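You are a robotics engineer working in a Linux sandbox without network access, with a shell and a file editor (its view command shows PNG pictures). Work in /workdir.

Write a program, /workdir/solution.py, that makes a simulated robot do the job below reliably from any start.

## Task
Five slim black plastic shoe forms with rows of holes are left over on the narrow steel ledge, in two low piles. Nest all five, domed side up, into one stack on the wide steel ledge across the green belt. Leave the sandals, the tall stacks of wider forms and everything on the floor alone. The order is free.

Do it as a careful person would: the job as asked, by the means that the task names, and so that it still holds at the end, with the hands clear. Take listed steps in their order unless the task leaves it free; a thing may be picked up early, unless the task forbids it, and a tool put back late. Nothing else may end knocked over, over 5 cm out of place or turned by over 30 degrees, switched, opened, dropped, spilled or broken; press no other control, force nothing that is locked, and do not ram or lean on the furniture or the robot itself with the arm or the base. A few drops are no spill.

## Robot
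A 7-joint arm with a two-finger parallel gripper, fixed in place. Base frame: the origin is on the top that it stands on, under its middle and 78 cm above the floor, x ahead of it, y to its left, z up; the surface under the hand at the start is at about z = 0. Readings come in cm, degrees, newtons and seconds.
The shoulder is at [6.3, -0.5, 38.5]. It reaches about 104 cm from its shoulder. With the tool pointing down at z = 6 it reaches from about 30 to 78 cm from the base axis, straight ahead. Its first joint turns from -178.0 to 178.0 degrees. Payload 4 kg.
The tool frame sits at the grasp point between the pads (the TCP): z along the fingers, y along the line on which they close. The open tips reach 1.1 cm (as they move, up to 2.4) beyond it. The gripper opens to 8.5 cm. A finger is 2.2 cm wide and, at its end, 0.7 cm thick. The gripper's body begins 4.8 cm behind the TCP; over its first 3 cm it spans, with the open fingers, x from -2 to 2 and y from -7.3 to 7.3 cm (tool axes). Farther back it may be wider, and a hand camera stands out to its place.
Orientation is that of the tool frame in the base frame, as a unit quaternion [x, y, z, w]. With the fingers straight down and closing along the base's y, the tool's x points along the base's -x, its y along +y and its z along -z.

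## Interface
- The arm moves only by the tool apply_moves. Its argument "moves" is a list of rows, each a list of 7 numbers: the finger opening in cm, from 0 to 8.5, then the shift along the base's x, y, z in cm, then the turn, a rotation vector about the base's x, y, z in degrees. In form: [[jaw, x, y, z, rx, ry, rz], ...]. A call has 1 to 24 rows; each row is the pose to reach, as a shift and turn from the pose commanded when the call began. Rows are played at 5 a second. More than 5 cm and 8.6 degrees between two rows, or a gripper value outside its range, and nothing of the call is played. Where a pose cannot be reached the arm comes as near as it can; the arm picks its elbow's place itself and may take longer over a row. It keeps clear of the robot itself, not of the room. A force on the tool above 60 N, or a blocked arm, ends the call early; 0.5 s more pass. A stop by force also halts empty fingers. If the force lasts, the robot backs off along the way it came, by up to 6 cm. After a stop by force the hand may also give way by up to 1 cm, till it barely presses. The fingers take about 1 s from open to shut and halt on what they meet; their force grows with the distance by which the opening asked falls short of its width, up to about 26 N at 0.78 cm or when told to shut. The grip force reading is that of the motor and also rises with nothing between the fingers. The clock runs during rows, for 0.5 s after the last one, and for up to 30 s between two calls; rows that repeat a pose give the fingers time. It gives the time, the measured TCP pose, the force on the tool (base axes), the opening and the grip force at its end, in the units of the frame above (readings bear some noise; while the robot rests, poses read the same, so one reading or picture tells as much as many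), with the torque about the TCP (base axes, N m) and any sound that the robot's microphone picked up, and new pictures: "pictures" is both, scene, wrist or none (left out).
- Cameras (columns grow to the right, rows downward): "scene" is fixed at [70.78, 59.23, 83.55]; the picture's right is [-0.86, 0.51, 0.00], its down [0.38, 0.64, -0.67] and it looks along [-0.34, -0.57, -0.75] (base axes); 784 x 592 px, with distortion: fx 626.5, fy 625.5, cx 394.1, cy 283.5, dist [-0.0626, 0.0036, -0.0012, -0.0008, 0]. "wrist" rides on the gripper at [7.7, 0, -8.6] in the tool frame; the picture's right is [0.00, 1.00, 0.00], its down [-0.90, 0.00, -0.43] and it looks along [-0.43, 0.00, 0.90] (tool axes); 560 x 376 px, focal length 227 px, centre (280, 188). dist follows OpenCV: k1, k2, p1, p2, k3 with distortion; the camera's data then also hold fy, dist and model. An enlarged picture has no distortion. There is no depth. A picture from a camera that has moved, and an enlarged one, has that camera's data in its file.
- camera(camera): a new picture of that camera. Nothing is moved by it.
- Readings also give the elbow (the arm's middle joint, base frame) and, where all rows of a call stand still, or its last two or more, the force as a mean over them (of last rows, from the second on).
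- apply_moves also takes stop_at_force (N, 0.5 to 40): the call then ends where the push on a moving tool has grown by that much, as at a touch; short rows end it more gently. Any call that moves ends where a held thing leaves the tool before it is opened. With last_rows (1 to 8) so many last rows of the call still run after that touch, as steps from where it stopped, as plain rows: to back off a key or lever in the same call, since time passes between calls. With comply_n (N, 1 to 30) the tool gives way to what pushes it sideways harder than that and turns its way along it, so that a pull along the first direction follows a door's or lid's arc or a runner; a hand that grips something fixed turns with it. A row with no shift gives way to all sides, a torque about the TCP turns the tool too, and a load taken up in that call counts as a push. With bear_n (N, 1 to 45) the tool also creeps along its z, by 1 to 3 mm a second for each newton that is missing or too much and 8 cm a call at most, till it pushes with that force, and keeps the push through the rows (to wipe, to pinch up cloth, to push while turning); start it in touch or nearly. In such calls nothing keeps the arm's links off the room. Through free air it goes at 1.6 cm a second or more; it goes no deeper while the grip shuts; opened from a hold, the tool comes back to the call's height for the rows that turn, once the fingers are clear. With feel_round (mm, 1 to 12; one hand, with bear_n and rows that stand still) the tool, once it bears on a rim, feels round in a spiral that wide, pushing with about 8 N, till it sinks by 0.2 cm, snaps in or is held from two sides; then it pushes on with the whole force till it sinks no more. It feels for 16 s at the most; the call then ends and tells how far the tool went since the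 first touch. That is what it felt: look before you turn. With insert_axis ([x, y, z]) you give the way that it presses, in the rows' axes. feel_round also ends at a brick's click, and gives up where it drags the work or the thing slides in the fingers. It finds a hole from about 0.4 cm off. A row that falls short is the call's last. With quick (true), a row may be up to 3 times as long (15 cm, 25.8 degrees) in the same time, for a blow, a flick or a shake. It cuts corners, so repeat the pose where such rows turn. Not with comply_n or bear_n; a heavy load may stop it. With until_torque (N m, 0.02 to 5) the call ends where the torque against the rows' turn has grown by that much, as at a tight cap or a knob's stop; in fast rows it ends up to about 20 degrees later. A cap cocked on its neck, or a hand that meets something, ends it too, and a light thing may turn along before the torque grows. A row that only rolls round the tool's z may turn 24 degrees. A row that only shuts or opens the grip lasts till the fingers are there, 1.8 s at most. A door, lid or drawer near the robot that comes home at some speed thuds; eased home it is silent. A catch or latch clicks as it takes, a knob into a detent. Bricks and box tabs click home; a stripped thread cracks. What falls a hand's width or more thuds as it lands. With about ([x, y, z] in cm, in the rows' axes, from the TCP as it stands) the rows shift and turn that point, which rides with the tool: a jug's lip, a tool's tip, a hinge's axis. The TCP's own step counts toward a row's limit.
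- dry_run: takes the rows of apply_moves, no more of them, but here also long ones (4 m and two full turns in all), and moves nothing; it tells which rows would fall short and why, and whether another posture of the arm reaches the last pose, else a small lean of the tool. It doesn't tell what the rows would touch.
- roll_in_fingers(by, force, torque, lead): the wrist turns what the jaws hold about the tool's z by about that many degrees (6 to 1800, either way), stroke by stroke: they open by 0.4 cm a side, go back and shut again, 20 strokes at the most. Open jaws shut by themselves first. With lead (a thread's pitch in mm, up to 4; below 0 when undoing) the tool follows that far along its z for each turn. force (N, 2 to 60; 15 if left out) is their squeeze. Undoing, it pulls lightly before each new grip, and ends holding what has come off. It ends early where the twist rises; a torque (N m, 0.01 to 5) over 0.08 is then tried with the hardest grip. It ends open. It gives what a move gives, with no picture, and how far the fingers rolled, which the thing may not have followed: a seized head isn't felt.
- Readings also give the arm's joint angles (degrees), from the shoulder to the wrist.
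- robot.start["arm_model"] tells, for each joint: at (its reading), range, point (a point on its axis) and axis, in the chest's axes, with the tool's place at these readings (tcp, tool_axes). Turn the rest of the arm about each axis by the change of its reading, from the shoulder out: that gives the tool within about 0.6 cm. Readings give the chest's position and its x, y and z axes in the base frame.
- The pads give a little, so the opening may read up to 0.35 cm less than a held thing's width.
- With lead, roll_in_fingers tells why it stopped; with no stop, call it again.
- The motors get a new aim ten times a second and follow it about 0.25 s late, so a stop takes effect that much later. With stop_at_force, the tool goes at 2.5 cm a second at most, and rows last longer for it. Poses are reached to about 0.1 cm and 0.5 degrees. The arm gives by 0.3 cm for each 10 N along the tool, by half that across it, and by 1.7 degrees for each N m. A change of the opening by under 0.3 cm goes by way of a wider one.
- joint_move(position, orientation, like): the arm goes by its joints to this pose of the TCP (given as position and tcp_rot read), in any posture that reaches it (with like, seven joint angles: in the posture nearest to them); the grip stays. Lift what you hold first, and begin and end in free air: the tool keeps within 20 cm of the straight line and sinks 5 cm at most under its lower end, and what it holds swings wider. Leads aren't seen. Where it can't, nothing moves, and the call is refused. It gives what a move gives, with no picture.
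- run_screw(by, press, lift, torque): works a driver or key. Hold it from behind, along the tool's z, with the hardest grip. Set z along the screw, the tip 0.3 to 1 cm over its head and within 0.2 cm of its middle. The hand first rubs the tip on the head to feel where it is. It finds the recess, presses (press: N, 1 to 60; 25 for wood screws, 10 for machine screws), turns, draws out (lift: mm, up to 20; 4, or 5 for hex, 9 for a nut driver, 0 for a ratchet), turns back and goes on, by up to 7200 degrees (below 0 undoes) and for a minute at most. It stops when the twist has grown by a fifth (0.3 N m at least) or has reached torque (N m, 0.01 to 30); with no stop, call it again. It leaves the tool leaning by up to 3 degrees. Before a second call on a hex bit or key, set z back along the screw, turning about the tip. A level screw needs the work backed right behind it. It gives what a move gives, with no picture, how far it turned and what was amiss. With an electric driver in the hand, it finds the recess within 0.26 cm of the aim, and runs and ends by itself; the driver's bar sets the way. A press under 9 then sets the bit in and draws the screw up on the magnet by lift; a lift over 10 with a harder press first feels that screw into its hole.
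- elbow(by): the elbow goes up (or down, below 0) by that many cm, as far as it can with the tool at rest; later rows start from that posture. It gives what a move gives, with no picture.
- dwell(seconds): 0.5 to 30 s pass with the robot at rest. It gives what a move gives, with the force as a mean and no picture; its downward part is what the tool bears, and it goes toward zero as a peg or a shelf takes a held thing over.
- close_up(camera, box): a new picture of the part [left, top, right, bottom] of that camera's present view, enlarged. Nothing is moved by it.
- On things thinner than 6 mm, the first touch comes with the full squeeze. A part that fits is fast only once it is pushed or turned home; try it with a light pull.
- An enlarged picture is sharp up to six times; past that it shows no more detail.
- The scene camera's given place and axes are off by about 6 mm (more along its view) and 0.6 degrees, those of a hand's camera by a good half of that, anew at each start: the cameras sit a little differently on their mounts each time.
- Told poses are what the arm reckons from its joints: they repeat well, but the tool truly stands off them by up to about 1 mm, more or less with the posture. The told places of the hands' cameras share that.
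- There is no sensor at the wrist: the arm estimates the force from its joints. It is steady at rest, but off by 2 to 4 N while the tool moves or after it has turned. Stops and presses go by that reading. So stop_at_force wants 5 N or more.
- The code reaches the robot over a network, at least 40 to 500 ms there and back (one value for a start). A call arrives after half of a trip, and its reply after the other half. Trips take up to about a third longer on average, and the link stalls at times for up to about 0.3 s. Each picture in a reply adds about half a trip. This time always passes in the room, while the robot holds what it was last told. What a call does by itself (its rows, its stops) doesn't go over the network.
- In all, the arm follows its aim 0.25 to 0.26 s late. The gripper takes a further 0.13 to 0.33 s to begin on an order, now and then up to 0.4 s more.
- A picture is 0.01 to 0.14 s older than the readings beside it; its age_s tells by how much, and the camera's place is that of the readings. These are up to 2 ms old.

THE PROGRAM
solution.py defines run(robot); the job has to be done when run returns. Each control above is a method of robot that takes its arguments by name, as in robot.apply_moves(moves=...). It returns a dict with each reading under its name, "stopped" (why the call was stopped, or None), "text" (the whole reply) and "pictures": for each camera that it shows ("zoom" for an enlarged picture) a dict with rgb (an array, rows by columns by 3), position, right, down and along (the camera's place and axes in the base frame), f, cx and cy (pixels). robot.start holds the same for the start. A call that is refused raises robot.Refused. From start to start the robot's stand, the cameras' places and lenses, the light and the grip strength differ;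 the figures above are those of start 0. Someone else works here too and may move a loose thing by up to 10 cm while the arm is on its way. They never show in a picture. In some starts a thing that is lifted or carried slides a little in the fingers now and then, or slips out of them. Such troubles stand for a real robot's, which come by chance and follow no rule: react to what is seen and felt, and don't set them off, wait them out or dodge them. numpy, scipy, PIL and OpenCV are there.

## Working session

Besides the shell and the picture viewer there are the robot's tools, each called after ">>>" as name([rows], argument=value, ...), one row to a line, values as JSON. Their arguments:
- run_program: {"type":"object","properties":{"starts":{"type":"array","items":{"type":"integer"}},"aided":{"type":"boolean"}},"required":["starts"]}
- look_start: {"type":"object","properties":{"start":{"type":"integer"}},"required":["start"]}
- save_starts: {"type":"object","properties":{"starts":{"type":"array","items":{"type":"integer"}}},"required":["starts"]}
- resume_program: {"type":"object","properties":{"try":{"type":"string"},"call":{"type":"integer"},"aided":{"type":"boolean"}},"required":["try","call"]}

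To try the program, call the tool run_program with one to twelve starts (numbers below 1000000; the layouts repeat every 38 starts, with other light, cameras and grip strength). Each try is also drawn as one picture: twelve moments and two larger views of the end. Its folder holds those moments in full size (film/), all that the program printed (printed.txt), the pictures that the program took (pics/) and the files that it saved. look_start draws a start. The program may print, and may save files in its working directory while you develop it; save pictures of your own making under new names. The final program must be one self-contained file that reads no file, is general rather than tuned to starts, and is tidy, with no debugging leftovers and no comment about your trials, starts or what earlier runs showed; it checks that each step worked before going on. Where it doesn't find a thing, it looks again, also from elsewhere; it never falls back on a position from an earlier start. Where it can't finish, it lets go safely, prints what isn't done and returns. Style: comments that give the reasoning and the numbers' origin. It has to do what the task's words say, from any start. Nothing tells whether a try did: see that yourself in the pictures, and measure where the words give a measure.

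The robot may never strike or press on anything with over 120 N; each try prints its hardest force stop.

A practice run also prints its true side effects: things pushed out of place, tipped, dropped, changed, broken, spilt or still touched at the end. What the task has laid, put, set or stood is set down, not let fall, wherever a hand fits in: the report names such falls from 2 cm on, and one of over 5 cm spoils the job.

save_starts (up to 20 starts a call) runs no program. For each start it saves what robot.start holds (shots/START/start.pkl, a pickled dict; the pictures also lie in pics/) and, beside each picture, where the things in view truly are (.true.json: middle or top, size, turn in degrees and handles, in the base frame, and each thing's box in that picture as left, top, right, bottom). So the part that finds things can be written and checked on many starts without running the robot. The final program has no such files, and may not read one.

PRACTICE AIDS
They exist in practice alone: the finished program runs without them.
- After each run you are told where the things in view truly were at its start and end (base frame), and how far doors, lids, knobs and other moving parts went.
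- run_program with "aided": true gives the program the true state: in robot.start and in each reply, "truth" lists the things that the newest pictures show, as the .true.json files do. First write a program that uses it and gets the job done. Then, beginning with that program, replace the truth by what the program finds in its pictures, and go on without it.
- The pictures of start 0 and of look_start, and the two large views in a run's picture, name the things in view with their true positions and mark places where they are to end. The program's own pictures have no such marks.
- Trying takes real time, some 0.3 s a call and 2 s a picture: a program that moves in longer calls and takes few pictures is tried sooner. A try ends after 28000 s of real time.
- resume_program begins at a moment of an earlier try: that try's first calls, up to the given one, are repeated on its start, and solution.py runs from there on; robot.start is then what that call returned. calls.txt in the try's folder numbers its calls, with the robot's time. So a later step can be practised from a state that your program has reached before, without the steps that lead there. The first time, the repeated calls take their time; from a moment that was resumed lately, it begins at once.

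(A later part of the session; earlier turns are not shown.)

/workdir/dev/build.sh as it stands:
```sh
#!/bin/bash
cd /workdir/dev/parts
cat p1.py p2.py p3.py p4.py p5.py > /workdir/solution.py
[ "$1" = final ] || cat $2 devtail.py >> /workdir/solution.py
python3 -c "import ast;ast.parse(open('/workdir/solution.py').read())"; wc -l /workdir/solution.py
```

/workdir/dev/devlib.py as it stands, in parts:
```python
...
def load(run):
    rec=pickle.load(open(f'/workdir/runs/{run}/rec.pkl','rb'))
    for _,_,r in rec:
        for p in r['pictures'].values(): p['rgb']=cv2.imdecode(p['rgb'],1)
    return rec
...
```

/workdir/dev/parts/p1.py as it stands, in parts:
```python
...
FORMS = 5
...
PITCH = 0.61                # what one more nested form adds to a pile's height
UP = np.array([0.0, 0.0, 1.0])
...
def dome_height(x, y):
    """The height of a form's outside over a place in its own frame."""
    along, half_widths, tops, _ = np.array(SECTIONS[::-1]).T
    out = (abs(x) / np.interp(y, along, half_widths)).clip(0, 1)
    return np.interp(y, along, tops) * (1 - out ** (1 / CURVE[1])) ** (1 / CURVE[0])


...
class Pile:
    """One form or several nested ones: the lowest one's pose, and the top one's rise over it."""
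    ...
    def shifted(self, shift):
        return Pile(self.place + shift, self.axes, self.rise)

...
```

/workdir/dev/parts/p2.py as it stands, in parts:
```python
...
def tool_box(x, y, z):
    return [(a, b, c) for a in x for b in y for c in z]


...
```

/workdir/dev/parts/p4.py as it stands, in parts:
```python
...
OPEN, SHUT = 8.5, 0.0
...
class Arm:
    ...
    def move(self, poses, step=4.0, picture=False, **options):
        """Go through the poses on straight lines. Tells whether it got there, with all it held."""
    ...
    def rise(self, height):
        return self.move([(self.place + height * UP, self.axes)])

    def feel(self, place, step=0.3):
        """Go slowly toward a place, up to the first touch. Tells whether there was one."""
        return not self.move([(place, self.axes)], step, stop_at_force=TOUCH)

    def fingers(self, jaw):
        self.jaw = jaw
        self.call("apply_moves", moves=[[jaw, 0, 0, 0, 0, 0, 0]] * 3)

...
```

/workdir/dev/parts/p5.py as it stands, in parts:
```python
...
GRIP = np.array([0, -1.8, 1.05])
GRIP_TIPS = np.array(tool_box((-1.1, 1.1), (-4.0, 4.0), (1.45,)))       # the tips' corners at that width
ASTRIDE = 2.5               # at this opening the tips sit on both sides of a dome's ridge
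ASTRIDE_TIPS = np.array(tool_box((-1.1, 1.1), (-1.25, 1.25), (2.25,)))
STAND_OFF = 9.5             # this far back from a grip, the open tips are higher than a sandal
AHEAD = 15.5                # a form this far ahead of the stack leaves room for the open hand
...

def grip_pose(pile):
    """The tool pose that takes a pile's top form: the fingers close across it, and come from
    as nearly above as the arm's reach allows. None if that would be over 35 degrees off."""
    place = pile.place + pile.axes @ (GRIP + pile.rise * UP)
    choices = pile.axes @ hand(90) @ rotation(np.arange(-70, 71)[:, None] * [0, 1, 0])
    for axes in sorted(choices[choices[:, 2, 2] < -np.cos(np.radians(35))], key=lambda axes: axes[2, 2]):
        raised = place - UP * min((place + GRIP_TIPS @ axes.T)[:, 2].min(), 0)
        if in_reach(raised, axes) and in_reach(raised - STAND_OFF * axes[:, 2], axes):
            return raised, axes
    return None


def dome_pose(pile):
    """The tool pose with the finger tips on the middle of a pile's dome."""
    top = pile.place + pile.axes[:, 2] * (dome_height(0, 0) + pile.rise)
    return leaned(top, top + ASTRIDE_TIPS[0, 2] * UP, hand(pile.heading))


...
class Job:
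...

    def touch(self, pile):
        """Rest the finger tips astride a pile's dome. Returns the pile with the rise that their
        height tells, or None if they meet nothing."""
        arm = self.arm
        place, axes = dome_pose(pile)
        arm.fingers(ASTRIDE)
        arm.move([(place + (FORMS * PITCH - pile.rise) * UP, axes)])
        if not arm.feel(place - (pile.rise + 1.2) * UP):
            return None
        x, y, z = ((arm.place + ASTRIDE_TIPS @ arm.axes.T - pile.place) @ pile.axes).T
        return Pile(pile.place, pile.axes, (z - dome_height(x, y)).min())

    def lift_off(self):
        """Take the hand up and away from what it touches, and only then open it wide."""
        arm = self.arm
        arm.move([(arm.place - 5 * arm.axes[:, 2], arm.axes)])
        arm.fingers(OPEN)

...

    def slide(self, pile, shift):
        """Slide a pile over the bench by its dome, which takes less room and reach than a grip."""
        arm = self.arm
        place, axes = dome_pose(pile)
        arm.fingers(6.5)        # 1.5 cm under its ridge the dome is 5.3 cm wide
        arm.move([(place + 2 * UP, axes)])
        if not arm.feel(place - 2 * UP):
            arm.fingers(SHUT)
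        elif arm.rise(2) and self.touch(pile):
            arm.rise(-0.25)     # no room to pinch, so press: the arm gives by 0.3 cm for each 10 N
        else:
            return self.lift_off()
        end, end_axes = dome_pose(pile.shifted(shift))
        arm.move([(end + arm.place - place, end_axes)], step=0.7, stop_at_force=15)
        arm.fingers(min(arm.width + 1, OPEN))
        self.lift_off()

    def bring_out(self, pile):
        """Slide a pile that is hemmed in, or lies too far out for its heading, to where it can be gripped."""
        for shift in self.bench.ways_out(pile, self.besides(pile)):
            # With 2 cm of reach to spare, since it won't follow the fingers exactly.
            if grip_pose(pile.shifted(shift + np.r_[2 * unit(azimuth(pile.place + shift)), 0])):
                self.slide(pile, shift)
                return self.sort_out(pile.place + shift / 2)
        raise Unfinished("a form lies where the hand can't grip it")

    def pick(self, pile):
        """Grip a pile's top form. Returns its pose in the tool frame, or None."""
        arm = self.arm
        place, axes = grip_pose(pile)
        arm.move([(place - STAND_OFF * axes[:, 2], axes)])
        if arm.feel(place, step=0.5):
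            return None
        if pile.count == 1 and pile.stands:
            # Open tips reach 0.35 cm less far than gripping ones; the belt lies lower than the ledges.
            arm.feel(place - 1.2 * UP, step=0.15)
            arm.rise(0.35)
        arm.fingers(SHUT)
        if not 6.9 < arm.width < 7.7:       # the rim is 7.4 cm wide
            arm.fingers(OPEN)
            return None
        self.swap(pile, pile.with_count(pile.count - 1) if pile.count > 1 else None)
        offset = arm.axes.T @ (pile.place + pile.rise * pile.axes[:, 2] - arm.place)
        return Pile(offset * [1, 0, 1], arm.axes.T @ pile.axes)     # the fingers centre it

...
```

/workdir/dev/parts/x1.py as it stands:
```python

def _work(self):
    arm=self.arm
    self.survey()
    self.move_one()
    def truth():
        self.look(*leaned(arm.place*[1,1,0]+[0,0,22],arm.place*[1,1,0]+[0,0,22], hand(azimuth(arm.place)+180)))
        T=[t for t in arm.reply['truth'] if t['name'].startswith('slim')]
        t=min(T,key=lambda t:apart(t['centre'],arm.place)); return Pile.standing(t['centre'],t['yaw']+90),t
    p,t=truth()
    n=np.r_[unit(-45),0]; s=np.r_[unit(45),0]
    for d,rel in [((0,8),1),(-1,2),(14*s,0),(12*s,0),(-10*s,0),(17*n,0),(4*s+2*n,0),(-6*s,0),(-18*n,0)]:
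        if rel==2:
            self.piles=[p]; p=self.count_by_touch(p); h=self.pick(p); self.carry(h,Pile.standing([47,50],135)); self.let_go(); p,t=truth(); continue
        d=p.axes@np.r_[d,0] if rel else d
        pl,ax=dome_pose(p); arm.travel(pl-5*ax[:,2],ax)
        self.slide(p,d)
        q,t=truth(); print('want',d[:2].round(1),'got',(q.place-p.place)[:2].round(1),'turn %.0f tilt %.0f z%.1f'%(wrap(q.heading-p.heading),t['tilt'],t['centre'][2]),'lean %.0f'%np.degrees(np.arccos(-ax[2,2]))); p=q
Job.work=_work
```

```bash
cd /workdir; awk '/> slide/{k++} k==1||k==3||k==8' runs/013_start3/log.txt | grep -v '^[<>] \(close\|count\|pick\|carry\|let\)' | sed 's/ J7.*\]//; s/|.*//' | cut -c1-170 | awk '/> slide/{c=0} c++<11'
```

```text
> slide [P(43.1,45.6,0.0 h-130 t0 n1.00 s0.00) [-5.1, -6.1, 0.0]]
      #40 apply3 t121.5 p[43.06, 45.61, 10.73] w6.51 f[0.7, 0.8, -1.2]  
      #41 apply1 t122.6 p[43.21, 45.7, 7.88] w6.51 f[0.3, 0.2, -2.2]  
      #42 apply14 t126.2 p[42.99, 45.54, 3.65] w6.51 f[-0.4, 0.4, 0.3]  
      #43 apply3 t128.9 p[42.98, 45.54, 3.64] w0.00 f[0.0, 1.0, 0.4]  
      #44 apply12 t133.1 p[37.79, 39.43, 3.73] w0.00 f[-0.5, 0.5, 1.0]  
      #45 apply3 t134.9 p[37.84, 39.36, 3.71] w1.00 f[1.1, -0.9, -0.1]  
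      #46 apply2 t136.2 p[37.86, 39.35, 8.74] w1.00 f[0.8, -0.2, 0.5]  
      #47 apply3 t138.8 p[37.88, 39.36, 8.7] w8.47 f[0.8, -0.2, 1.0]  
< slide None 
      #48 apply5 t140.7 p[37.81, 39.36, 22.02] w8.47 f[-0.2, -0.7, -0.3] PIC  (38.8,52.2,2.3 y148 t0) (74.0,-1.7,2.9 y33 t0) (74.0,-1.7,2.3 y33 t0) (60.1,-18.5,3.0 y92 t0
> slide [P(56.9,59.6,0.0 h131 t0 n1.00 s0.00) [8.5, 8.5, 0.0]]
      #78 apply3 t222.5 p[55.97, 58.47, 10.61] w6.51 f[1.0, -0.3, -1.1]  
      #79 apply1 t223.5 p[56.71, 59.35, 8.06] w6.51 f[1.9, -0.9, -0.2]  
      #80 apply15 t227.4 p[56.56, 59.21, 3.5] w6.51 f[-0.9, 1.5, 0.8]  
      #81 apply3 t229.7 p[56.56, 59.28, 3.8] w5.92 f[-0.5, 1.4, 4.2]  
      #82 apply16 t231.1 p[56.96, 59.65, 4.47] w5.59 f[-1.4, 0.6, 3.0] stopped in row 2: the force on the tool changed by as much as was aske 
      #83 apply3 t233.0 p[57.02, 59.68, 4.41] w6.55 f[0.0, -0.1, -0.5]  
      #84 apply2 t234.3 p[56.35, 58.83, 9.22] w6.55 f[-0.5, 0.4, 0.4]  
      #85 apply3 t236.2 p[56.32, 58.83, 9.24] w8.51 f[-1.8, 0.2, 0.3]  
< slide None 
      #86 apply21 t241.3 p[56.33, 58.84, 21.91] w8.51 f[-1.0, 1.2, -0.2] PIC  (57.5,60.0,2.3 y41 t0) (74.0,-1.7,2.9 y33 t0) (74.0,-1.7,2.3 y33 t0) (60.1,-18.5,3.0 y92 t0)
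> slide [P(62.7,38.4,0.0 h133 t0 n1.00 s0.00) [-12.7, 12.7, -0.0]]
      #129 apply3 t361.8 p[62.7, 38.42, 10.73] w6.51 f[-0.7, -1.1, 0.1]  
      #130 apply1 t363.0 p[62.69, 38.4, 7.74] w6.51 f[-0.1, -0.8, -0.6]  
      #131 apply14 t366.7 p[62.73, 38.38, 3.83] w6.51 f[-0.6, 0.9, 0.8]  
      #132 apply3 t368.7 p[62.74, 38.36, 3.81] w5.62 f[-0.6, 0.8, 1.5]  
      #133 apply22 t375.1 p[53.76, 47.52, 4.28] w5.44 f[-0.5, 0.8, 0.0] stopped in row 20: the force on the tool changed by as much as was ask 
      #134 apply3 t377.0 p[53.83, 47.44, 4.28] w6.47 f[-0.2, 0.2, -1.0]  
      #135 apply2 t378.2 p[53.82, 47.48, 9.26] w6.47 f[1.4, -0.1, -1.7]  
      #136 apply3 t380.3 p[53.85, 47.43, 9.23] w8.47 f[1.1, 0.2, -1.9]  
< slide None 
      #137 apply20 t385.2 p[53.82, 47.41, 22.01] w8.47 f[0.6, -0.2, -2.1] PIC  (53.9,47.4,2.3 y44 t0) (74.0,-1.7,2.9 y33 t0) (74.0,-1.7,2.3 y33 t0) (60.1,-18.5,3.0 y92 t0
```

```bash
cd /workdir; python3 - <<'E'
p='dev/parts/p5.py'; s=open(p).read()
a=s.index('GRIP_TIPS = '); b=s.index('STAND_OFF = ')
s=s[:a]+'''RIM_WIDTH = 7.4
ASTRIDE = 2.5               # at this opening the finger tips sit on both sides of a dome's ridge
WEDGED = 5.4                # and at this one halfway down its walls
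'''+s[b:]
s=s.replace('''def grip_pose(pile):''','''def finger_tips(opening):
    """The tips' inner corners in the tool frame; they reach 1.1 cm when open and 2.4 cm when shut."""
    return np.array(tool_box((-1.1, 1.1), (-opening / 2, opening / 2), (2.4 - 1.3 * (opening / OPEN) ** 2,)))


def grip_pose(pile):''').replace("GRIP_TIPS @","finger_tips(RIM_WIDTH) @").replace("if not 6.9 < arm.width < 7.7:       # the rim is 7.4 cm wide","if not -0.5 < arm.width - RIM_WIDTH < 0.3:")
s=s.replace("top + ASTRIDE_TIPS[0, 2] * UP","top + finger_tips(ASTRIDE)[0, 2] * UP")
a=s.index('    def touch(self'); b=s.index('    def lift_off')
s=s[:a]+'''    def touch(self, pile, opening=ASTRIDE):
        """Rest the finger tips astride a pile's dome. Returns the pile with the rise that their
        height tells, or None if they meet nothing."""
        arm = self.arm
        place, axes = dome_pose(pile)
        arm.fingers(opening)
        arm.move([(place + (FORMS * PITCH - pile.rise) * UP, axes)])
        if not arm.feel(place - (pile.rise + 1.0 + 0.3 * opening) * UP):
            return None
        x, y, z = ((arm.place + finger_tips(opening) @ arm.axes.T - pile.place) @ pile.axes).T
        return Pile(pile.place, pile.axes, (z - dome_height(x, y)).min())

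'''+s[b:]
a=s.index('    def slide(self'); b=s.index('    def bring_out')
s=s[:a]+'''    def slide(self, pile, shift):
        """Slide a pile over the bench by its dome, which takes less room and reach than a grip.
        Wedged between the tips it follows every way; where that doesn't fit, they press on its ridge."""
        arm = self.arm
        for opening in (WEDGED, ASTRIDE):
            felt = self.touch(pile, opening)
            if felt and (opening == ASTRIDE or arm.place[2] < dome_pose(pile)[0][2] - 0.7):
                arm.rise(-0.25)     # the arm gives by 0.3 cm for each 10 N
                end, axes = dome_pose(pile.shifted(shift))
                arm.move([(end + arm.place - dome_pose(pile)[0], axes)], step=0.7, stop_at_force=20)
                break
            arm.rise(3)
        self.lift_off()

'''+s[b:]
open(p,'w').write(s)
E
sed -i 's/for d,rel in \[.*\]:/for d,rel in [((0,8),1),((0,-8),1),(-1,2),(14*s,0),(12*s,0),(-12*s,0),(21*n,0),(4*s+2*n,0),(-5*s,0),((0,5),1),(-12*n,0)]:/' dev/parts/x1.py; dev/build.sh dev x1.py
```

```text
1081 /workdir/solution.py
```

>>> run_program(starts=[3], aided=true)

```text
start 3: the program ran to its end; ended at 419 s after 147 calls; force stops 0; side effects: none; picture: runs/014_start3/film.png
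truly, at the start (base frame, cm): slim shoe form middle [74.1, -1.7, 3.6], turned 33.0 degrees; slim shoe form middle [74.1, -1.7, 2.9], turned 33.0 degrees; slim shoe form middle [74.0, -1.7, 2.3], turned 33.0 degrees; slim shoe form middle [60.1, -18.5, 3.0], turned 92.0 degrees; slim shoe form middle [60.0, -18.5, 2.3], turned 92.0 degrees; sandal strap middle [54.7, 14.1, 5.7], turned to -0.0 degrees (shut 0.0, open 125.0); sandal strap middle [64.6, 22.4, 5.7], turned to -0.0 degrees (shut 0.0, open 125.0); sandal middle [56.3, 12.9, 3.5], turned 43.0 degrees; sandal middle [65.3, 20.5, 3.5], turned 28.0 degrees
truly, at the end (base frame, cm): slim shoe form middle [65.5, 54.0, 2.3], turned 43.0 degrees; slim shoe form middle [74.0, -1.7, 2.9], turned 33.0 degrees; slim shoe form middle [74.0, -1.7, 2.3], turned 33.0 degrees; slim shoe form middle [60.1, -18.5, 3.0], turned 92.0 degrees; slim shoe form middle [60.0, -18.5, 2.3], turned 92.0 degrees; emergency stop middle [71.9, 83.8, 10.0], slid to 0.0 (shut 0.0, open 0.8); sandal strap middle [84.4, 44.1, 5.7], turned to -0.0 degrees (shut 0.0, open 125.0); sandal middle [86.1, 43.1, 3.5], turned 49.0 degrees; sandal strap middle [93.5, 52.6, 5.7], turned to -0.0 degrees (shut 0.0, open 125.0); sandal strap middle [64.6, 22.4, 5.7], turned to -0.0 degrees (shut 0.0, open 125.0); speed dial middle [85.3, 87.0, 8.5], turned to 50.0 degrees (shut 0.0, open 100.0); sandal middle [94.7, 51.0, 3.5], turned 42.0 degrees; sandal middle [65.3, 20.5, 3.5], turned 28.0 degrees
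truly, parts that move: sandal strap turns from 0 (shut) to 125 (open) degrees: -0 at the start, -0 to -0 on the way, -0 at the end; sandal strap turns from 0 (shut) to 125 (open) degrees: -0 at the start, -0 to -0 on the way, -0 at the end; sandal strap turns from 0 (shut) to 125 (open) degrees: -0 at the start, -0 to -0 on the way, -0 at the end; sandal strap turns from 0 (shut) to 125 (open) degrees: -0 at the start, -0 to -0 on the way, -0 at the end; sandal strap turns from 0 (shut) to 125 (open) degrees: -0 at the start, -0 to -0 on the way, -0 at the end; sandal strap turns from 0 (shut) to 125 (open) degrees: -0 at the start, -0 to -0 on the way, -0 at the end; emergency stop slides from 0 (shut) to 8 (open) mm: 0 at the start, 0 to 0 on the way, 0 at the end; direction switch turns from 0 (shut) to 90 (open) degrees: 0 at the start, 0 to 0 on the way, 0 at the end
want [-4.9 -6.3] got [-4.7 -7.1] turn -8 tilt 0 z2.3 lean 0
want [5.8 5.6] got [4.6 5.6] turn 15 tilt 0 z2.3 lean 0
want [9.9 9.9] got [10.2  9.6] turn -2 tilt 0 z2.3 lean 0
want [8.5 8.5] got [9.5 7.9] turn 2 tilt 0 z2.3 lean 11
want [-8.5 -8.5] got [-7.3 -8.2] turn -4 tilt 0 z2.3 lean 35
want [ 14.8 -14.8] got [ 7.5 -7.6] turn -1 tilt 0 z2.3 lean 14
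want [4.2 1.4] got [4.5 1.5] turn 2 tilt 5 z2.4 lean 14
want [-3.5 -3.5] got [-2.6 -3.2] turn 2 tilt 5 z2.3 lean 22
want [-3.5  3.5] got [-1.7  2. ] turn -1 tilt 0 z2.3 lean 15
want [-8.5  8.5] got [-1.6  2. ] turn -1 tilt 0 z2.3 lean 15
Done: five forms are nested on the wide ledge.
calls 147 {'sort_out': 2, 'pick': 2, 'slide': 10, 'let_go': 1} lost 2
```

```bash
cd /workdir; awk '/> slide/{k++} k>0' runs/014_start3/log.txt | grep -B1 -A2 '^< touch' | sed 's/ J7.*\]//; s/|.*//' | cut -c1-110 | grep -v '^--' | head -44
```

```text
      #42 apply19 t128.0 p[42.83, 45.94, 4.06] w5.62 f[0.0, 0.0, -1.0] stopped in row 19: the force on the too
< touch P(42.8,45.9,0.0 h-128 t0 n1.29 s0.00) 
      #43 apply1 t129.1 p[42.82, 45.93, 4.05] w5.62 f[0.0, 0.4, 1.9]  
      #44 apply12 t133.1 p[37.85, 39.62, 3.93] w5.70 f[0.8, 1.5, 3.1]  
      #51 apply19 t147.6 p[38.13, 38.88, 4.2] w5.55 f[-0.4, 0.6, -0.9] stopped in row 18: the force on the too
< touch P(38.1,38.8,0.0 h-136 t0 n1.44 s0.00) 
      #52 apply1 t148.8 p[38.12, 38.87, 4.17] w5.55 f[-0.6, 0.6, 3.3]  
      #53 apply12 t152.8 p[43.85, 44.4, 4.08] w5.62 f[-1.6, 0.1, 3.0]  
      #60 apply17 t167.2 p[42.7, 44.39, 5.88] w2.52 f[-1.7, 1.7, -0.3] stopped in row 13: the force on the too
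< touch P(42.7,44.3,0.0 h-121 t0 n1.04 s0.00) 
      #61 apply2 t168.5 p[42.67, 44.26, 10.78] w2.52 f[-0.4, 0.2, -1.5]  
      #62 apply3 t170.9 p[42.66, 44.23, 10.85] w8.51 f[-0.7, 1.0, -2.1]  
      #78 apply20 t213.2 p[47.07, 49.97, 4.11] w5.59 f[0.3, 0.5, -0.3] stopped in row 20: the force on the too
< touch P(47.0,50.0,0.0 h136 t0 n1.28 s0.00) 
      #79 apply1 t214.2 p[47.06, 49.94, 4.11] w5.59 f[1.0, 0.8, 2.2]  
      #80 apply20 t220.5 p[56.6, 59.35, 3.99] w5.51 f[-1.2, -0.7, 3.9]  
      #87 apply20 t241.9 p[56.8, 59.4, 4.06] w5.48 f[-0.1, 0.7, 0.7] stopped in row 20: the force on the tool 
< touch P(57.2,59.6,0.0 h134 t0 n0.50 s0.00) 
      #88 apply1 t243.0 p[56.84, 59.27, 4.04] w5.48 f[0.3, 0.1, 3.4]  
      #89 apply16 t248.3 p[64.68, 67.11, 3.56] w5.51 f[0.1, -0.8, 3.2]  
      #96 apply19 t270.1 p[65.88, 66.68, 3.7] w5.48 f[-0.8, 0.7, 1.6] stopped in row 19: the force on the tool
< touch P(66.7,67.5,0.0 h136 t0 n-2.43 s0.00) 
      #97 apply1 t271.2 p[65.94, 66.52, 3.73] w5.48 f[-1.1, -0.2, 2.8]  
      #98 apply16 t276.5 p[58.26, 59.03, 4.59] w5.51 f[2.8, 1.9, 8.2]  
      #105 apply19 t297.6 p[59.05, 59.03, 4.05] w5.44 f[0.6, -0.1, 1.2] stopped in row 18: the force on the to
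< touch P(59.4,59.3,0.0 h132 t0 n0.08 s0.00) 
      #106 apply1 t298.7 p[59.08, 59.01, 4.03] w5.48 f[-0.1, -0.8, 3.4]  
      #107 apply22 t305.7 p[69.67, 48.25, 3.94] w5.55 f[-1.7, 3.0, 4.2]  
      #115 apply19 t328.4 p[66.5, 51.35, 4.02] w5.48 f[1.1, 0.1, 1.8] stopped in row 19: the force on the tool
< touch P(66.9,51.7,0.0 h131 t0 n0.29 s0.00) 
      #116 apply1 t329.5 p[66.53, 51.38, 3.99] w5.51 f[-0.3, -0.8, 3.3]  
      #117 apply7 t332.0 p[70.44, 52.65, 3.77] w5.51 f[-1.8, -0.3, 4.1]  
      #124 apply20 t354.4 p[70.77, 52.74, 3.75] w5.48 f[-1.3, 0.2, 0.6] stopped in row 20: the force on the to
< touch P(71.4,53.2,0.0 h133 t0 n-0.88 s0.00) 
      #125 apply1 t355.5 p[70.8, 52.76, 3.73] w5.51 f[-1.9, -0.7, 3.6]  
      #126 apply7 t358.2 p[67.86, 49.7, 4.34] w5.55 f[3.7, 2.9, 7.4]  
      #133 apply20 t379.2 p[68.35, 49.77, 3.85] w5.48 f[-0.5, -0.3, 1.2] stopped in row 20: the force on the t
< touch P(68.8,50.0,0.0 h135 t0 n-0.21 s0.00) 
      #134 apply1 t380.3 p[68.35, 49.75, 3.82] w5.51 f[-0.3, 0.2, 3.3]  
      #135 apply8 t383.1 p[64.83, 53.17, 3.54] w5.44 f[0.5, -1.4, 1.4]  
      #142 apply20 t404.2 p[66.64, 51.72, 4.0] w5.48 f[0.8, -0.2, 2.3] stopped in row 20: the force on the too
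< touch P(67.1,52.0,0.0 h134 t0 n0.21 s0.00) 
      #143 apply1 t405.3 p[66.71, 51.69, 3.95] w5.51 f[-0.8, 0.7, 4.9]  
      #144 apply18 t411.0 p[58.27, 60.08, 3.68] w5.44 f[1.3, -1.2, -1.2]  
```

```bash
cd /workdir; cat > dev/res.py <<'E'
import sys,glob,pickle,os,re
import numpy as np
for d in sorted(sum([glob.glob(f'/workdir/runs/{a}*') for a in sys.argv[1:]],[])):
    rec=pickle.load(open(d+'/rec.pkl','rb')); pr=open(d+'/printed.txt').read().strip().split('\n')
    T=[[t for t in r.get('truth') or [] if t['name'].startswith('slim')] for _,_,r in rec if r.get('pictures')]
    last=max(T[-3:],key=len); last.sort(key=lambda t:t['centre'][2])
    h=np.radians(last[0]['yaw']+90) if last else 0; ax=np.array([[np.sin(h),-np.cos(h)],[np.cos(h),np.sin(h)]])
    print(os.path.basename(d),'|',pr[-2][:30],pr[-1][6:],'|',' '.join('(%.1f %.1f z%.1f y%.0f t%.0f)'%(*(ax@np.subtract(t['centre'][:2],last[0]['centre'][:2])),t['centre'][2],t['yaw']-last[0]['yaw'],t['tilt']) for t in last))
E
dev/build.sh
```

```text
1062 /workdir/solution.py
```

>>> run_program(starts=[0,5,17,18,1,2], aided=true)

```text
start 0: the program ran to its end; ended at 1331 s after 586 calls; force stops 0; side effects: none; picture: runs/015_start0/film.png
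truly, at the start (base frame, cm): slim shoe form middle [74.1, -1.7, 3.6], turned 33.0 degrees; slim shoe form middle [74.1, -1.7, 2.9], turned 33.0 degrees; slim shoe form middle [74.0, -1.7, 2.3], turned 33.0 degrees; slim shoe form middle [60.1, -18.5, 3.0], turned 92.0 degrees; slim shoe form middle [60.0, -18.5, 2.3], turned 92.0 degrees; sandal strap middle [54.7, 14.1, 5.7], turned to -0.0 degrees (shut 0.0, open 125.0); sandal strap middle [64.6, 22.4, 5.7], turned to -0.0 degrees (shut 0.0, open 125.0); sandal middle [56.3, 12.9, 3.5], turned 43.0 degrees; sandal strap middle [42.0, -1.4, 5.7], turned to -0.0 degrees (shut 0.0, open 125.0); sandal middle [65.3, 20.5, 3.5], turned 28.0 degrees; sandal middle [43.5, -2.6, 3.5], turned 43.0 degrees; sandal strap middle [35.3, -9.6, 5.7], turned to -0.0 degrees (shut 0.0, open 125.0)
truly, at the end (base frame, cm): slim shoe form middle [44.2, 45.8, 2.3], turned 137.0 degrees; slim shoe form middle [33.7, 34.5, 2.3], turned 137.0 degrees; slim shoe form middle [74.2, -1.7, 2.3], turned 33.0 degrees; slim shoe form middle [60.1, -18.5, 3.0], turned 92.0 degrees; slim shoe form middle [60.0, -18.5, 2.3], turned 92.0 degrees; sandal strap middle [54.7, 14.1, 5.7], turned to -0.0 degrees (shut 0.0, open 125.0)
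truly, parts that move: sandal strap turns from 0 (shut) to 125 (open) degrees: -0 at the start, -0 to -0 on the way, -0 at the end; sandal strap turns from 0 (shut) to 125 (open) degrees: -0 at the start, -0 to -0 on the way, -0 at the end; sandal strap turns from 0 (shut) to 125 (open) degrees: -0 at the start, -0 to -0 on the way, -0 at the end; sandal strap turns from 0 (shut) to 125 (open) degrees: -0 at the start, -0 to -0 on the way, -0 at the end; sandal strap turns from 0 (shut) to 125 (open) degrees: -0 at the start, -0 to -0 on the way, -0 at the end; sandal strap turns from 0 (shut) to 125 (open) degrees: -0 at the start, -0 to -0 on the way, -0 at the end; sandal strap turns from 0 (shut) to 125 (open) degrees: -0 at the start, -0 to -0 on the way, -0 at the end
Not done: not all five forms are in the stack
calls 586 {'sort_out': 26, 'pick': 20, 'let_go': 19, 'slide': 5} lost 2

start 5: the program ran to its end; ended at 856 s after 315 calls; force stops 0; side effects: none; picture: runs/015_start5/film.png
truly, at the start (base frame, cm): slim shoe form middle [77.6, 1.8, 3.6], turned 33.0 degrees; wide steel ledge top [8.8, 12.4, 0.0], turned 45.0 degrees; slim shoe form middle [77.6, 1.9, 2.9], turned 33.0 degrees; slim shoe form middle [77.6, 1.9, 2.3], turned 33.0 degrees; slim shoe form middle [63.6, -14.9, 3.0], turned 92.0 degrees; slim shoe form middle [63.6, -14.9, 2.3], turned 92.0 degrees; sandal strap middle [45.5, 2.1, 5.7], turned to -0.0 degrees (shut 0.0, open 125.0); sandal strap middle [58.3, 17.7, 5.7], turned to -0.0 degrees (shut 0.0, open 125.0); sandal middle [47.1, 0.9, 3.5], turned 43.0 degrees; sandal strap middle [38.9, -6.1, 5.7], turned to -0.0 degrees (shut 0.0, open 125.0); sandal middle [59.8, 16.5, 3.5], turned 43.0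 degrees; sandal strap middle [68.2, 25.9, 5.7], turned to -0.0 degrees (shut 0.0, open 125.0); sandal middle [39.5, -7.9, 3.5], turned 26.0 degrees; sandal middle [68.9, 24.1, 3.5], turned 28.0 degrees
truly, at the end (base frame, cm): slim shoe form middle [43.0, 46.6, 2.3], turned 149.0 degrees; wide steel ledge top [8.8, 12.4, 0.0], turned 45.0 degrees; slim shoe form middle [43.0, 46.5, 2.9], turned 149.0 degrees; slim shoe form middle [42.9, 46.4, 3.5], turned 149.0 degrees; slim shoe form middle [42.9, 46.4, 4.1], turned 149.0 degrees; slim shoe form middle [42.9, 46.4, 4.7], turned 149.0 degrees
truly, parts that move: sandal strap turns from 0 (shut) to 125 (open) degrees: -0 at the start, -0 to -0 on the way, -0 at the end; sandal strap turns from 0 (shut) to 125 (open) degrees: -0 at the start, -0 to -0 on the way, -0 at the end; sandal strap turns from 0 (shut) to 125 (open) degrees: -0 at the start, -0 to -0 on the way, -0 at the end; sandal strap turns from 0 (shut) to 125 (open) degrees: -0 at the start, -0 to -0 on the way, -0 at the end; sandal strap turns from 0 (shut) to 125 (open) degrees: -0 at the start, -0 to -0 on the way, -0 at the end; sandal strap turns from 0 (shut) to 125 (open) degrees: -0 at the start, -0 to -0 on the way, -0 at the end; sandal strap turns from 0 (shut) to 125 (open) degrees: -0 at the start, -0 to -0 on the way, -0 at the end; direction switch turns from 0 (shut) to 90 (open) degrees: 0 at the start, 0 to 0 on the way, 0 at the end
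Done: five forms are nested on the wide ledge.
calls 315 {'sort_out': 11, 'pick': 10, 'let_go': 5, 'slide': 2} lost 4

start 17: the program ran to its end; ended at 1433 s after 606 calls; force stops 0; side effects: none; picture: runs/015_start17/film.png
truly, at the start (base frame, cm): slim shoe form middle [77.6, 1.8, 3.6], turned 33.0 degrees; slim shoe form middle [77.6, 1.9, 2.9], turned 33.0 degrees; slim shoe form middle [77.6, 1.9, 2.3], turned 33.0 degrees; slim shoe form middle [63.6, -14.9, 3.0], turned 92.0 degrees; slim shoe form middle [63.6, -14.9, 2.3], turned 92.0 degrees; wide shoe form middle [50.6, -25.2, 14.0], turned 46.0 degrees; wide shoe form middle [50.7, -25.3, 13.4], turned 46.0 degrees; wide shoe form middle [50.7, -25.4, 12.8], turned 46.0 degrees; wide shoe form middle [50.8, -25.4, 12.2], turned 46.0 degrees; wide shoe form middle [50.8, -25.5, 11.6], turned 46.0 degrees; wide shoe form middle [50.9, -25.5, 11.0], turned 46.0 degrees; wide shoe form middle [51.0, -25.6, 10.5], turned 46.0 degrees; wide shoe form middle [51.0, -25.7, 9.9], turned 46.0 degrees; wide shoe form middle [51.1, -25.7, 9.3], turned 46.0 degrees; wide shoe form middle [51.2, -25.8, 8.7], turned 46.0 degrees; wide shoe form middle [44.3, -32.9, 13.4], turned 45.0 degrees
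truly, at the end (base frame, cm): slim shoe form middle [42.8, 46.3, 2.3], turned 144.0 degrees; slim shoe form middle [33.6, 33.9, 2.3], turned 144.0 degrees; slim shoe form middle [77.5, 1.8, 2.3], turned 33.0 degrees; slim shoe form middle [63.6, -14.9, 3.0], turned 92.0 degrees; slim shoe form middle [63.6, -14.9, 2.3], turned 92.0 degrees; sandal strap middle [58.3, 17.7, 5.7], turned to -0.0 degrees (shut 0.0, open 125.0)
truly, parts that move: sandal strap turns from 0 (shut) to 125 (open) degrees: -0 at the start, -0 to -0 on the way, -0 at the end; sandal strap turns from 0 (shut) to 125 (open) degrees: -0 at the start, -0 to -0 on the way, -0 at the end; sandal strap turns from 0 (shut) to 125 (open) degrees: -0 at the start, -0 to -0 on the way, -0 at the end; sandal strap turns from 0 (shut) to 125 (open) degrees: -0 at the start, -0 to -0 on the way, -0 at the end; sandal strap turns from 0 (shut) to 125 (open) degrees: -0 at the start, -0 to -0 on the way, -0 at the end; sandal strap turns from 0 (shut) to 125 (open) degrees: -0 at the start, -0 to -0 on the way, -0 at the end; sandal strap turns from 0 (shut) to 125 (open) degrees: -0 at the start, -0 to -0 on the way, -0 at the end
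Not done: not all five forms are in the stack
calls 606 {'sort_out': 26, 'pick': 24, 'let_go': 23, 'slide': 1} lost 1

start 18: the program ran to its end; ended at 1131 s after 466 calls; force stops 0; side effects: none; picture: runs/015_start18/film.png
truly, at the start (base frame, cm): slim shoe form middle [74.1, -1.7, 3.6], turned 33.0 degrees; wide steel ledge top [5.3, 8.8, 0.0], turned 45.0 degrees; slim shoe form middle [74.1, -1.7, 2.9], turned 33.0 degrees; slim shoe form middle [74.0, -1.7, 2.3], turned 33.0 degrees; slim shoe form middle [60.1, -18.5, 3.0], turned 92.0 degrees; slim shoe form middle [60.0, -18.5, 2.3], turned 92.0 degrees; wide shoe form middle [40.8, -36.4, 13.4], turned 45.0 degrees; wide shoe form middle [40.8, -36.5, 12.8], turned 45.0 degrees; wide shoe form middle [40.9, -36.5, 12.2], turned 45.0 degrees; wide shoe form middle [41.0, -36.6, 11.6], turned 45.0 degrees; wide shoe form middle [41.0, -36.6, 11.1], turned 45.0 degrees; wide shoe form middle [47.1, -28.8, 14.0], turned 46.0 degrees; wide shoe form middle [41.1, -36.7, 10.5], turned 45.0 degrees; wide shoe form middle [47.1, -28.8, 13.4], turned 46.0 degrees; wide shoe form middle [41.2, -36.8, 9.9], turned 45.0 degrees; wide shoe form middle [47.2, -28.9, 12.8], turned 46.0 degrees
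truly, at the end (base frame, cm): slim shoe form middle [44.0, 46.7, 2.3], turned 143.0 degrees; wide steel ledge top [5.3, 8.8, 0.0], turned 45.0 degrees; slim shoe form middle [43.9, 46.6, 2.9], turned 143.0 degrees; slim shoe form middle [43.9, 46.6, 3.5], turned 143.0 degrees; slim shoe form middle [43.8, 46.6, 4.1], turned 143.0 degrees; slim shoe form middle [43.9, 46.7, 4.7], turned 143.0 degrees
truly, parts that move: sandal strap turns from 0 (shut) to 125 (open) degrees: -0 at the start, -0 to -0 on the way, -0 at the end; sandal strap turns from 0 (shut) to 125 (open) degrees: -0 at the start, -0 to -0 on the way, -0 at the end; sandal strap turns from 0 (shut) to 125 (open) degrees: -0 at the start, -0 to -0 on the way, -0 at the end; sandal strap turns from 0 (shut) to 125 (open) degrees: -0 at the start, -0 to -0 on the way, -0 at the end; sandal strap turns from 0 (shut) to 125 (open) degrees: -0 at the start, -0 to -0 on the way, -0 at the end; sandal strap turns from 0 (shut) to 125 (open) degrees: -0 at the start, -0 to -0 on the way, -0 at the end; sandal strap turns from 0 (shut) to 125 (open) degrees: -0 at the start, -0 to -0 on the way, -0 at the end
Done: five forms are nested on the wide ledge.
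calls 466 {'sort_out': 19, 'pick': 16, 'let_go': 11, 'slide': 1} lost 5

start 1: the program ran to its end; ended at 1532 s after 609 calls; force stops 0; side effects: none; picture: runs/015_start1/film.png
truly, at the start (base frame, cm): slim shoe form middle [42.6, 40.6, 3.6], turned -147.0 degrees; wide steel ledge top [111.4, 30.1, 0.0], turned -135.0 degrees; slim shoe form middle [42.6, 40.6, 2.9], turned -147.0 degrees; slim shoe form middle [42.6, 40.5, 2.3], turned -147.0 degrees; slim shoe form middle [56.6, 57.4, 3.0], turned -88.0 degrees; slim shoe form middle [56.6, 57.4, 2.3], turned -88.0 degrees
truly, at the end (base frame, cm): slim shoe form middle [62.8, -17.6, 2.3], turned 73.0 degrees; wide steel ledge top [111.4, 30.1, 0.0], turned -135.0 degrees; slim shoe form middle [48.1, -13.2, 2.3], turned 74.0 degrees; slim shoe form middle [42.8, 40.7, 2.3], turned -147.0 degrees; slim shoe form middle [56.6, 57.4, 3.0], turned -88.0 degrees; slim shoe form middle [56.6, 57.4, 2.3], turned -88.0 degrees; sandal strap middle [52.1, 16.5, 5.7], turned to -0.0 degrees (shut 0.0, open 125.0); sandal strap middle [32.3, -5.2, 5.7], turned to -0.0 degrees (shut 0.0, open 125.0); sandal middle [51.3, 18.4, 3.5], turned -152.0 degrees; sandal middle [30.6, -4.2, 3.5], turned -131.0 degrees; sandal strap middle [61.9, 24.8, 5.7], turned to -0.0 degrees (shut 0.0, open 125.0); sandal strap middle [23.2, -13.7, 5.7], turned to -0.0 degrees (shut 0.0, open 125.0); sandal middle [60.4, 26.0, 3.5], turned -137.0 degrees; sandal middle [22.0, -12.1, 3.5], turned -138.0 degrees; direction switch middle [37.8, -41.8, 8.5], turned to 0.0 degrees (shut 0.0, open 90.0); emergency stop middle [44.8, -44.9, 10.0], slid to 0.0 (shut 0.0, open 0.8)
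truly, parts that move: sandal strap turns from 0 (shut) to 125 (open) degrees: -0 at the start, -0 to -0 on the way, -0 at the end; emergency stop slides from 0 (shut) to 8 (open) mm: 0 at the start, 0 to 0 on the way, 0 at the end; direction switch turns from 0 (shut) to 90 (open) degrees: 0 at the start, 0 to 0 on the way, 0 at the end; speed dial turns from 0 (shut) to 100 (open) degrees: 50 at the start, 50 to 50 on the way, 50 at the end; stop button slides from 0 (shut) to 5 (open) mm: -0 at the start, -0 to -0 on the way, -0 at the end; main switch turns from 0 (shut) to 90 (open) degrees: 90 at the start, 90 to 90 on the way, 90 at the end; sandal strap turns from 0 (shut) to 125 (open) degrees: -0 at the start, -0 to -0 on the way, -0 at the end; sandal strap turns from 0 (shut) to 125 (open) degrees: -0 at the start, -0 to -0 on the way, -0 at the end
Not done: not all five forms are in the stack
calls 609 {'sort_out': 26, 'pick': 24, 'let_go': 23, 'slide': 1} lost 1

start 2: the program ran to its end; ended at 208 s after 72 calls; force stops 0; side effects: none; picture: runs/015_start2/film.png
truly, at the start (base frame, cm): slim shoe form middle [77.6, 1.8, 3.6], turned 33.0 degrees; wide steel ledge top [8.8, 12.4, 0.0], turned 45.0 degrees; slim shoe form middle [77.6, 1.9, 2.9], turned 33.0 degrees; slim shoe form middle [77.6, 1.9, 2.3], turned 33.0 degrees; slim shoe form middle [63.6, -14.9, 3.0], turned 92.0 degrees; slim shoe form middle [63.6, -14.9, 2.3], turned 92.0 degrees; wide shoe form middle [50.6, -25.2, 14.0], turned 46.0 degrees; wide shoe form middle [50.7, -25.3, 13.4], turned 46.0 degrees; wide shoe form middle [50.7, -25.4, 12.8], turned 46.0 degrees; wide shoe form middle [50.8, -25.4, 12.2], turned 46.0 degrees; wide shoe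 form middle [50.8, -25.5, 11.6], turned 46.0 degrees; wide shoe form middle [50.9, -25.5, 11.0], turned 46.0 degrees; wide shoe form middle [51.0, -25.6, 10.5], turned 46.0 degrees; wide shoe form middle [51.0, -25.7, 9.9], turned 46.0 degrees; wide shoe form middle [51.1, -25.7, 9.3], turned 46.0 degrees; wide shoe form middle [51.2, -25.8, 8.7], turned 46.0 degrees
truly, at the end (base frame, cm): slim shoe form middle [43.4, 47.1, 2.3], turned 139.0 degrees; wide steel ledge top [8.8, 12.4, 0.0], turned 45.0 degrees; slim shoe form middle [33.2, 35.1, 2.9], turned 139.0 degrees; slim shoe form middle [34.6, 36.8, 2.3], turned 140.0 degrees; slim shoe form middle [63.6, -14.9, 3.0], turned 92.0 degrees; slim shoe form middle [63.6, -14.9, 2.3], turned 92.0 degrees; sandal strap middle [0.5, -39.1, 5.7], turned to -0.0 degrees (shut 0.0, open 125.0); sandal strap middle [21.9, -15.6, 5.7], turned to -0.0 degrees (shut 0.0, open 125.0); sandal middle [1.6, -40.7, 3.5], turned 40.0 degrees; sandal middle [23.6, -16.6, 3.5], turned 51.0 degrees; sandal strap middle [-8.1, -48.3, 5.7], turned to -0.0 degrees (shut 0.0, open 125.0); sandal middle [-6.5, -49.4, 3.5], turned 48.0 degrees
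truly, parts that move: sandal strap turns from 0 (shut) to 125 (open) degrees: -0 at the start, -0 to -0 on the way, -0 at the end; sandal strap turns from 0 (shut) to 125 (open) degrees: -0 at the start, -0 to -0 on the way, -0 at the end; sandal strap turns from 0 (shut) to 125 (open) degrees: -0 at the start, -0 to -0 on the way, -0 at the end; sandal strap turns from 0 (shut) to 125 (open) degrees: -0 at the start, -0 to -0 on the way, -0 at the end; sandal strap turns from 0 (shut) to 125 (open) degrees: -0 at the start, -0 to -0 on the way, -0 at the end; sandal strap turns from 0 (shut) to 125 (open) degrees: -0 at the start, -0 to -0 on the way, -0 at the end; sandal strap turns from 0 (shut) to 125 (open) degrees: -0 at the start, -0 to -0 on the way, -0 at the end; sandal strap turns from 0 (shut) to 125 (open) degrees: -0 at the start, -0 to -0 on the way, -0 at the end
Not done: the arm didn't get where it was sent
calls 72 {'sort_out': 3, 'pick': 2, 'let_go': 1} lost 0
```

```bash
cd /workdir; python3 dev/res.py 015; python3 dev/drops.py 015
```

```text
015_start0 | Not done: not all five forms a 586 {'sort_out': 26, 'pick': 20, 'let_go': 19, 'slide': 5} lost 2 | (0.0 0.0 z2.3 y0 t0) (-0.0 15.4 z2.3 y0 t0) (-54.3 14.3 z2.3 y-104 t0) (-55.4 36.3 z2.3 y-45 t0) (-55.5 36.2 z3.0 y-45 t0)
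015_start1 | Not done: not all five forms a 609 {'sort_out': 26, 'pick': 24, 'let_go': 23, 'slide': 1} lost 1 | (0.0 0.0 z2.3 y0 t0) (-0.1 15.3 z2.3 y1 t0) (49.9 36.2 z2.3 y-220 t0) (69.9 27.9 z2.3 y-161 t0) (69.9 27.9 z3.0 y-161 t0)
015_start17 | Not done: not all five forms a 606 {'sort_out': 26, 'pick': 24, 'let_go': 23, 'slide': 1} lost 1 | (0.0 0.0 z2.3 y0 t0) (0.2 15.4 z2.3 y0 t0) (-54.2 15.6 z2.3 y-111 t0) (-52.8 37.3 z2.3 y-52 t0) (-52.8 37.3 z3.0 y-52 t0)
015_start18 | Done: five forms are nested on 466 {'sort_out': 19, 'pick': 16, 'let_go': 11, 'slide': 1} lost 5 | (0.0 0.0 z2.3 y0 t0) (0.0 0.1 z2.9 y0 t0) (0.0 0.1 z3.5 y0 t0) (0.1 0.2 z4.1 y0 t0) (0.1 0.1 z4.7 y0 t0)
015_start2 | Not done: the arm didn't get w 72 {'sort_out': 3, 'pick': 2, 'let_go': 1} lost 0 | (0.0 0.0 z2.3 y0 t0) (-0.1 13.5 z2.3 y1 t0) (-55.9 33.5 z2.3 y-47 t0) (-0.2 15.7 z2.9 y0 t6) (-55.9 33.5 z3.0 y-47 t0)
015_start5 | Done: five forms are nested on 315 {'sort_out': 11, 'pick': 10, 'let_go': 5, 'slide': 2} lost 4 | (0.0 0.0 z2.3 y0 t0) (-0.1 0.1 z2.9 y0 t0) (-0.0 0.2 z3.5 y0 t0) (-0.0 0.2 z4.1 y0 t0) (-0.0 0.2 z4.7 y0 t0)
015_start0 #216 in row 2:  p [34.9 35.8  4. ] v [-0.1  0.1  0. ] h -133 w 5.7 
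015_start0 #237 in row 2:  p [32.  34.2  8.9] v [-0.   0.   2.5] h -138 w 5.4 
015_start1 #77 in row 2:  p [50.6 -5.1  9. ] v [0.  0.  2.5] h 166 w 5.4 -> [52.1 -5.4  2.3] along 0.5 side -1.4 dh -1 tilt 2 n 40.7
015_start17 #528 in row 2:  p [34.6 35.2  3.9] v [1.  1.3 0. ] h -127 w 0.8 -> [30.5 29.2  2.3] along -7.3 side -0.5 dh 8 tilt 0 n 0.9
015_start18 #141 in row 11: p [84.2 11.8  5.7] v [0.6 2.  0.2] h 171 w 3.5 -> [84.  14.3  2.3] along 2.4 side 0.8 dh -4 tilt 0 n 49.3
015_start18 #162 in row 9:  p [82.3 26.4  4.6] v [-0.9  1.9  0. ] h -172 w 5.2 -> [80.4 26.6  2. ] along 1.0 side 1.6 dh -6 tilt 0 n 38.0
015_start18 #317 in row 9:  p [81.  27.6  5.9] v [-0.9  1.8 -0.1] h -160 w 3.1 -> [82.  26.9  2. ] along -1.1 side -0.6 dh 17 tilt 0 n 39.0
015_start18 #360 in row 17: p [64.5 42.9  6.1] v [-1.9  0.5  0. ] h -141 w 0.0 -> [65.3 43.5  2.2] along -0.6 side -0.7 dh 2 tilt 3 n 15.4
015_start18 #381 in row 14: p [48.4 33.1  3.9] v [-1.7 -0.9  0. ] h -141 w 0.0 -> [54.  37.4  2.3] along -7.0 side -1.2 dh -8 tilt 3 n 11.7
015_start5 #53 in row 7:  p [34.9 33.9  3.6] v [-0.6  1.1  0. ] h -123 w 5.8 -> [35.3 34.4  2.3] along 0.3 side -0.6 dh 4 tilt 0 n 0.6
015_start5 #93 in row 4:  p [33.9 33.9  4. ] v [ 1.3 -0.4  0. ] h -126 w 5.7 -> [32.8 32.2  2.3] along -0.5 side -1.9 dh 5 tilt 0 n 0.4
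015_start5 #115 in row 1:  p [35.  33.8  4. ] v [0.1 0.1 0.3] h -124 w 5.7 -> [33.9 32.2  2.3] along -1.8 side -0.8 dh 3 tilt 0 n 1.2
015_start5 #278 in row 17: p [35.5 34.7  4.1] v [-0.4  1.1  0. ] h -122 w 0.0 -> [33.8 25.4  2.3] along -8.1 side 4.7 dh 3 tilt 0 n 5.9
```

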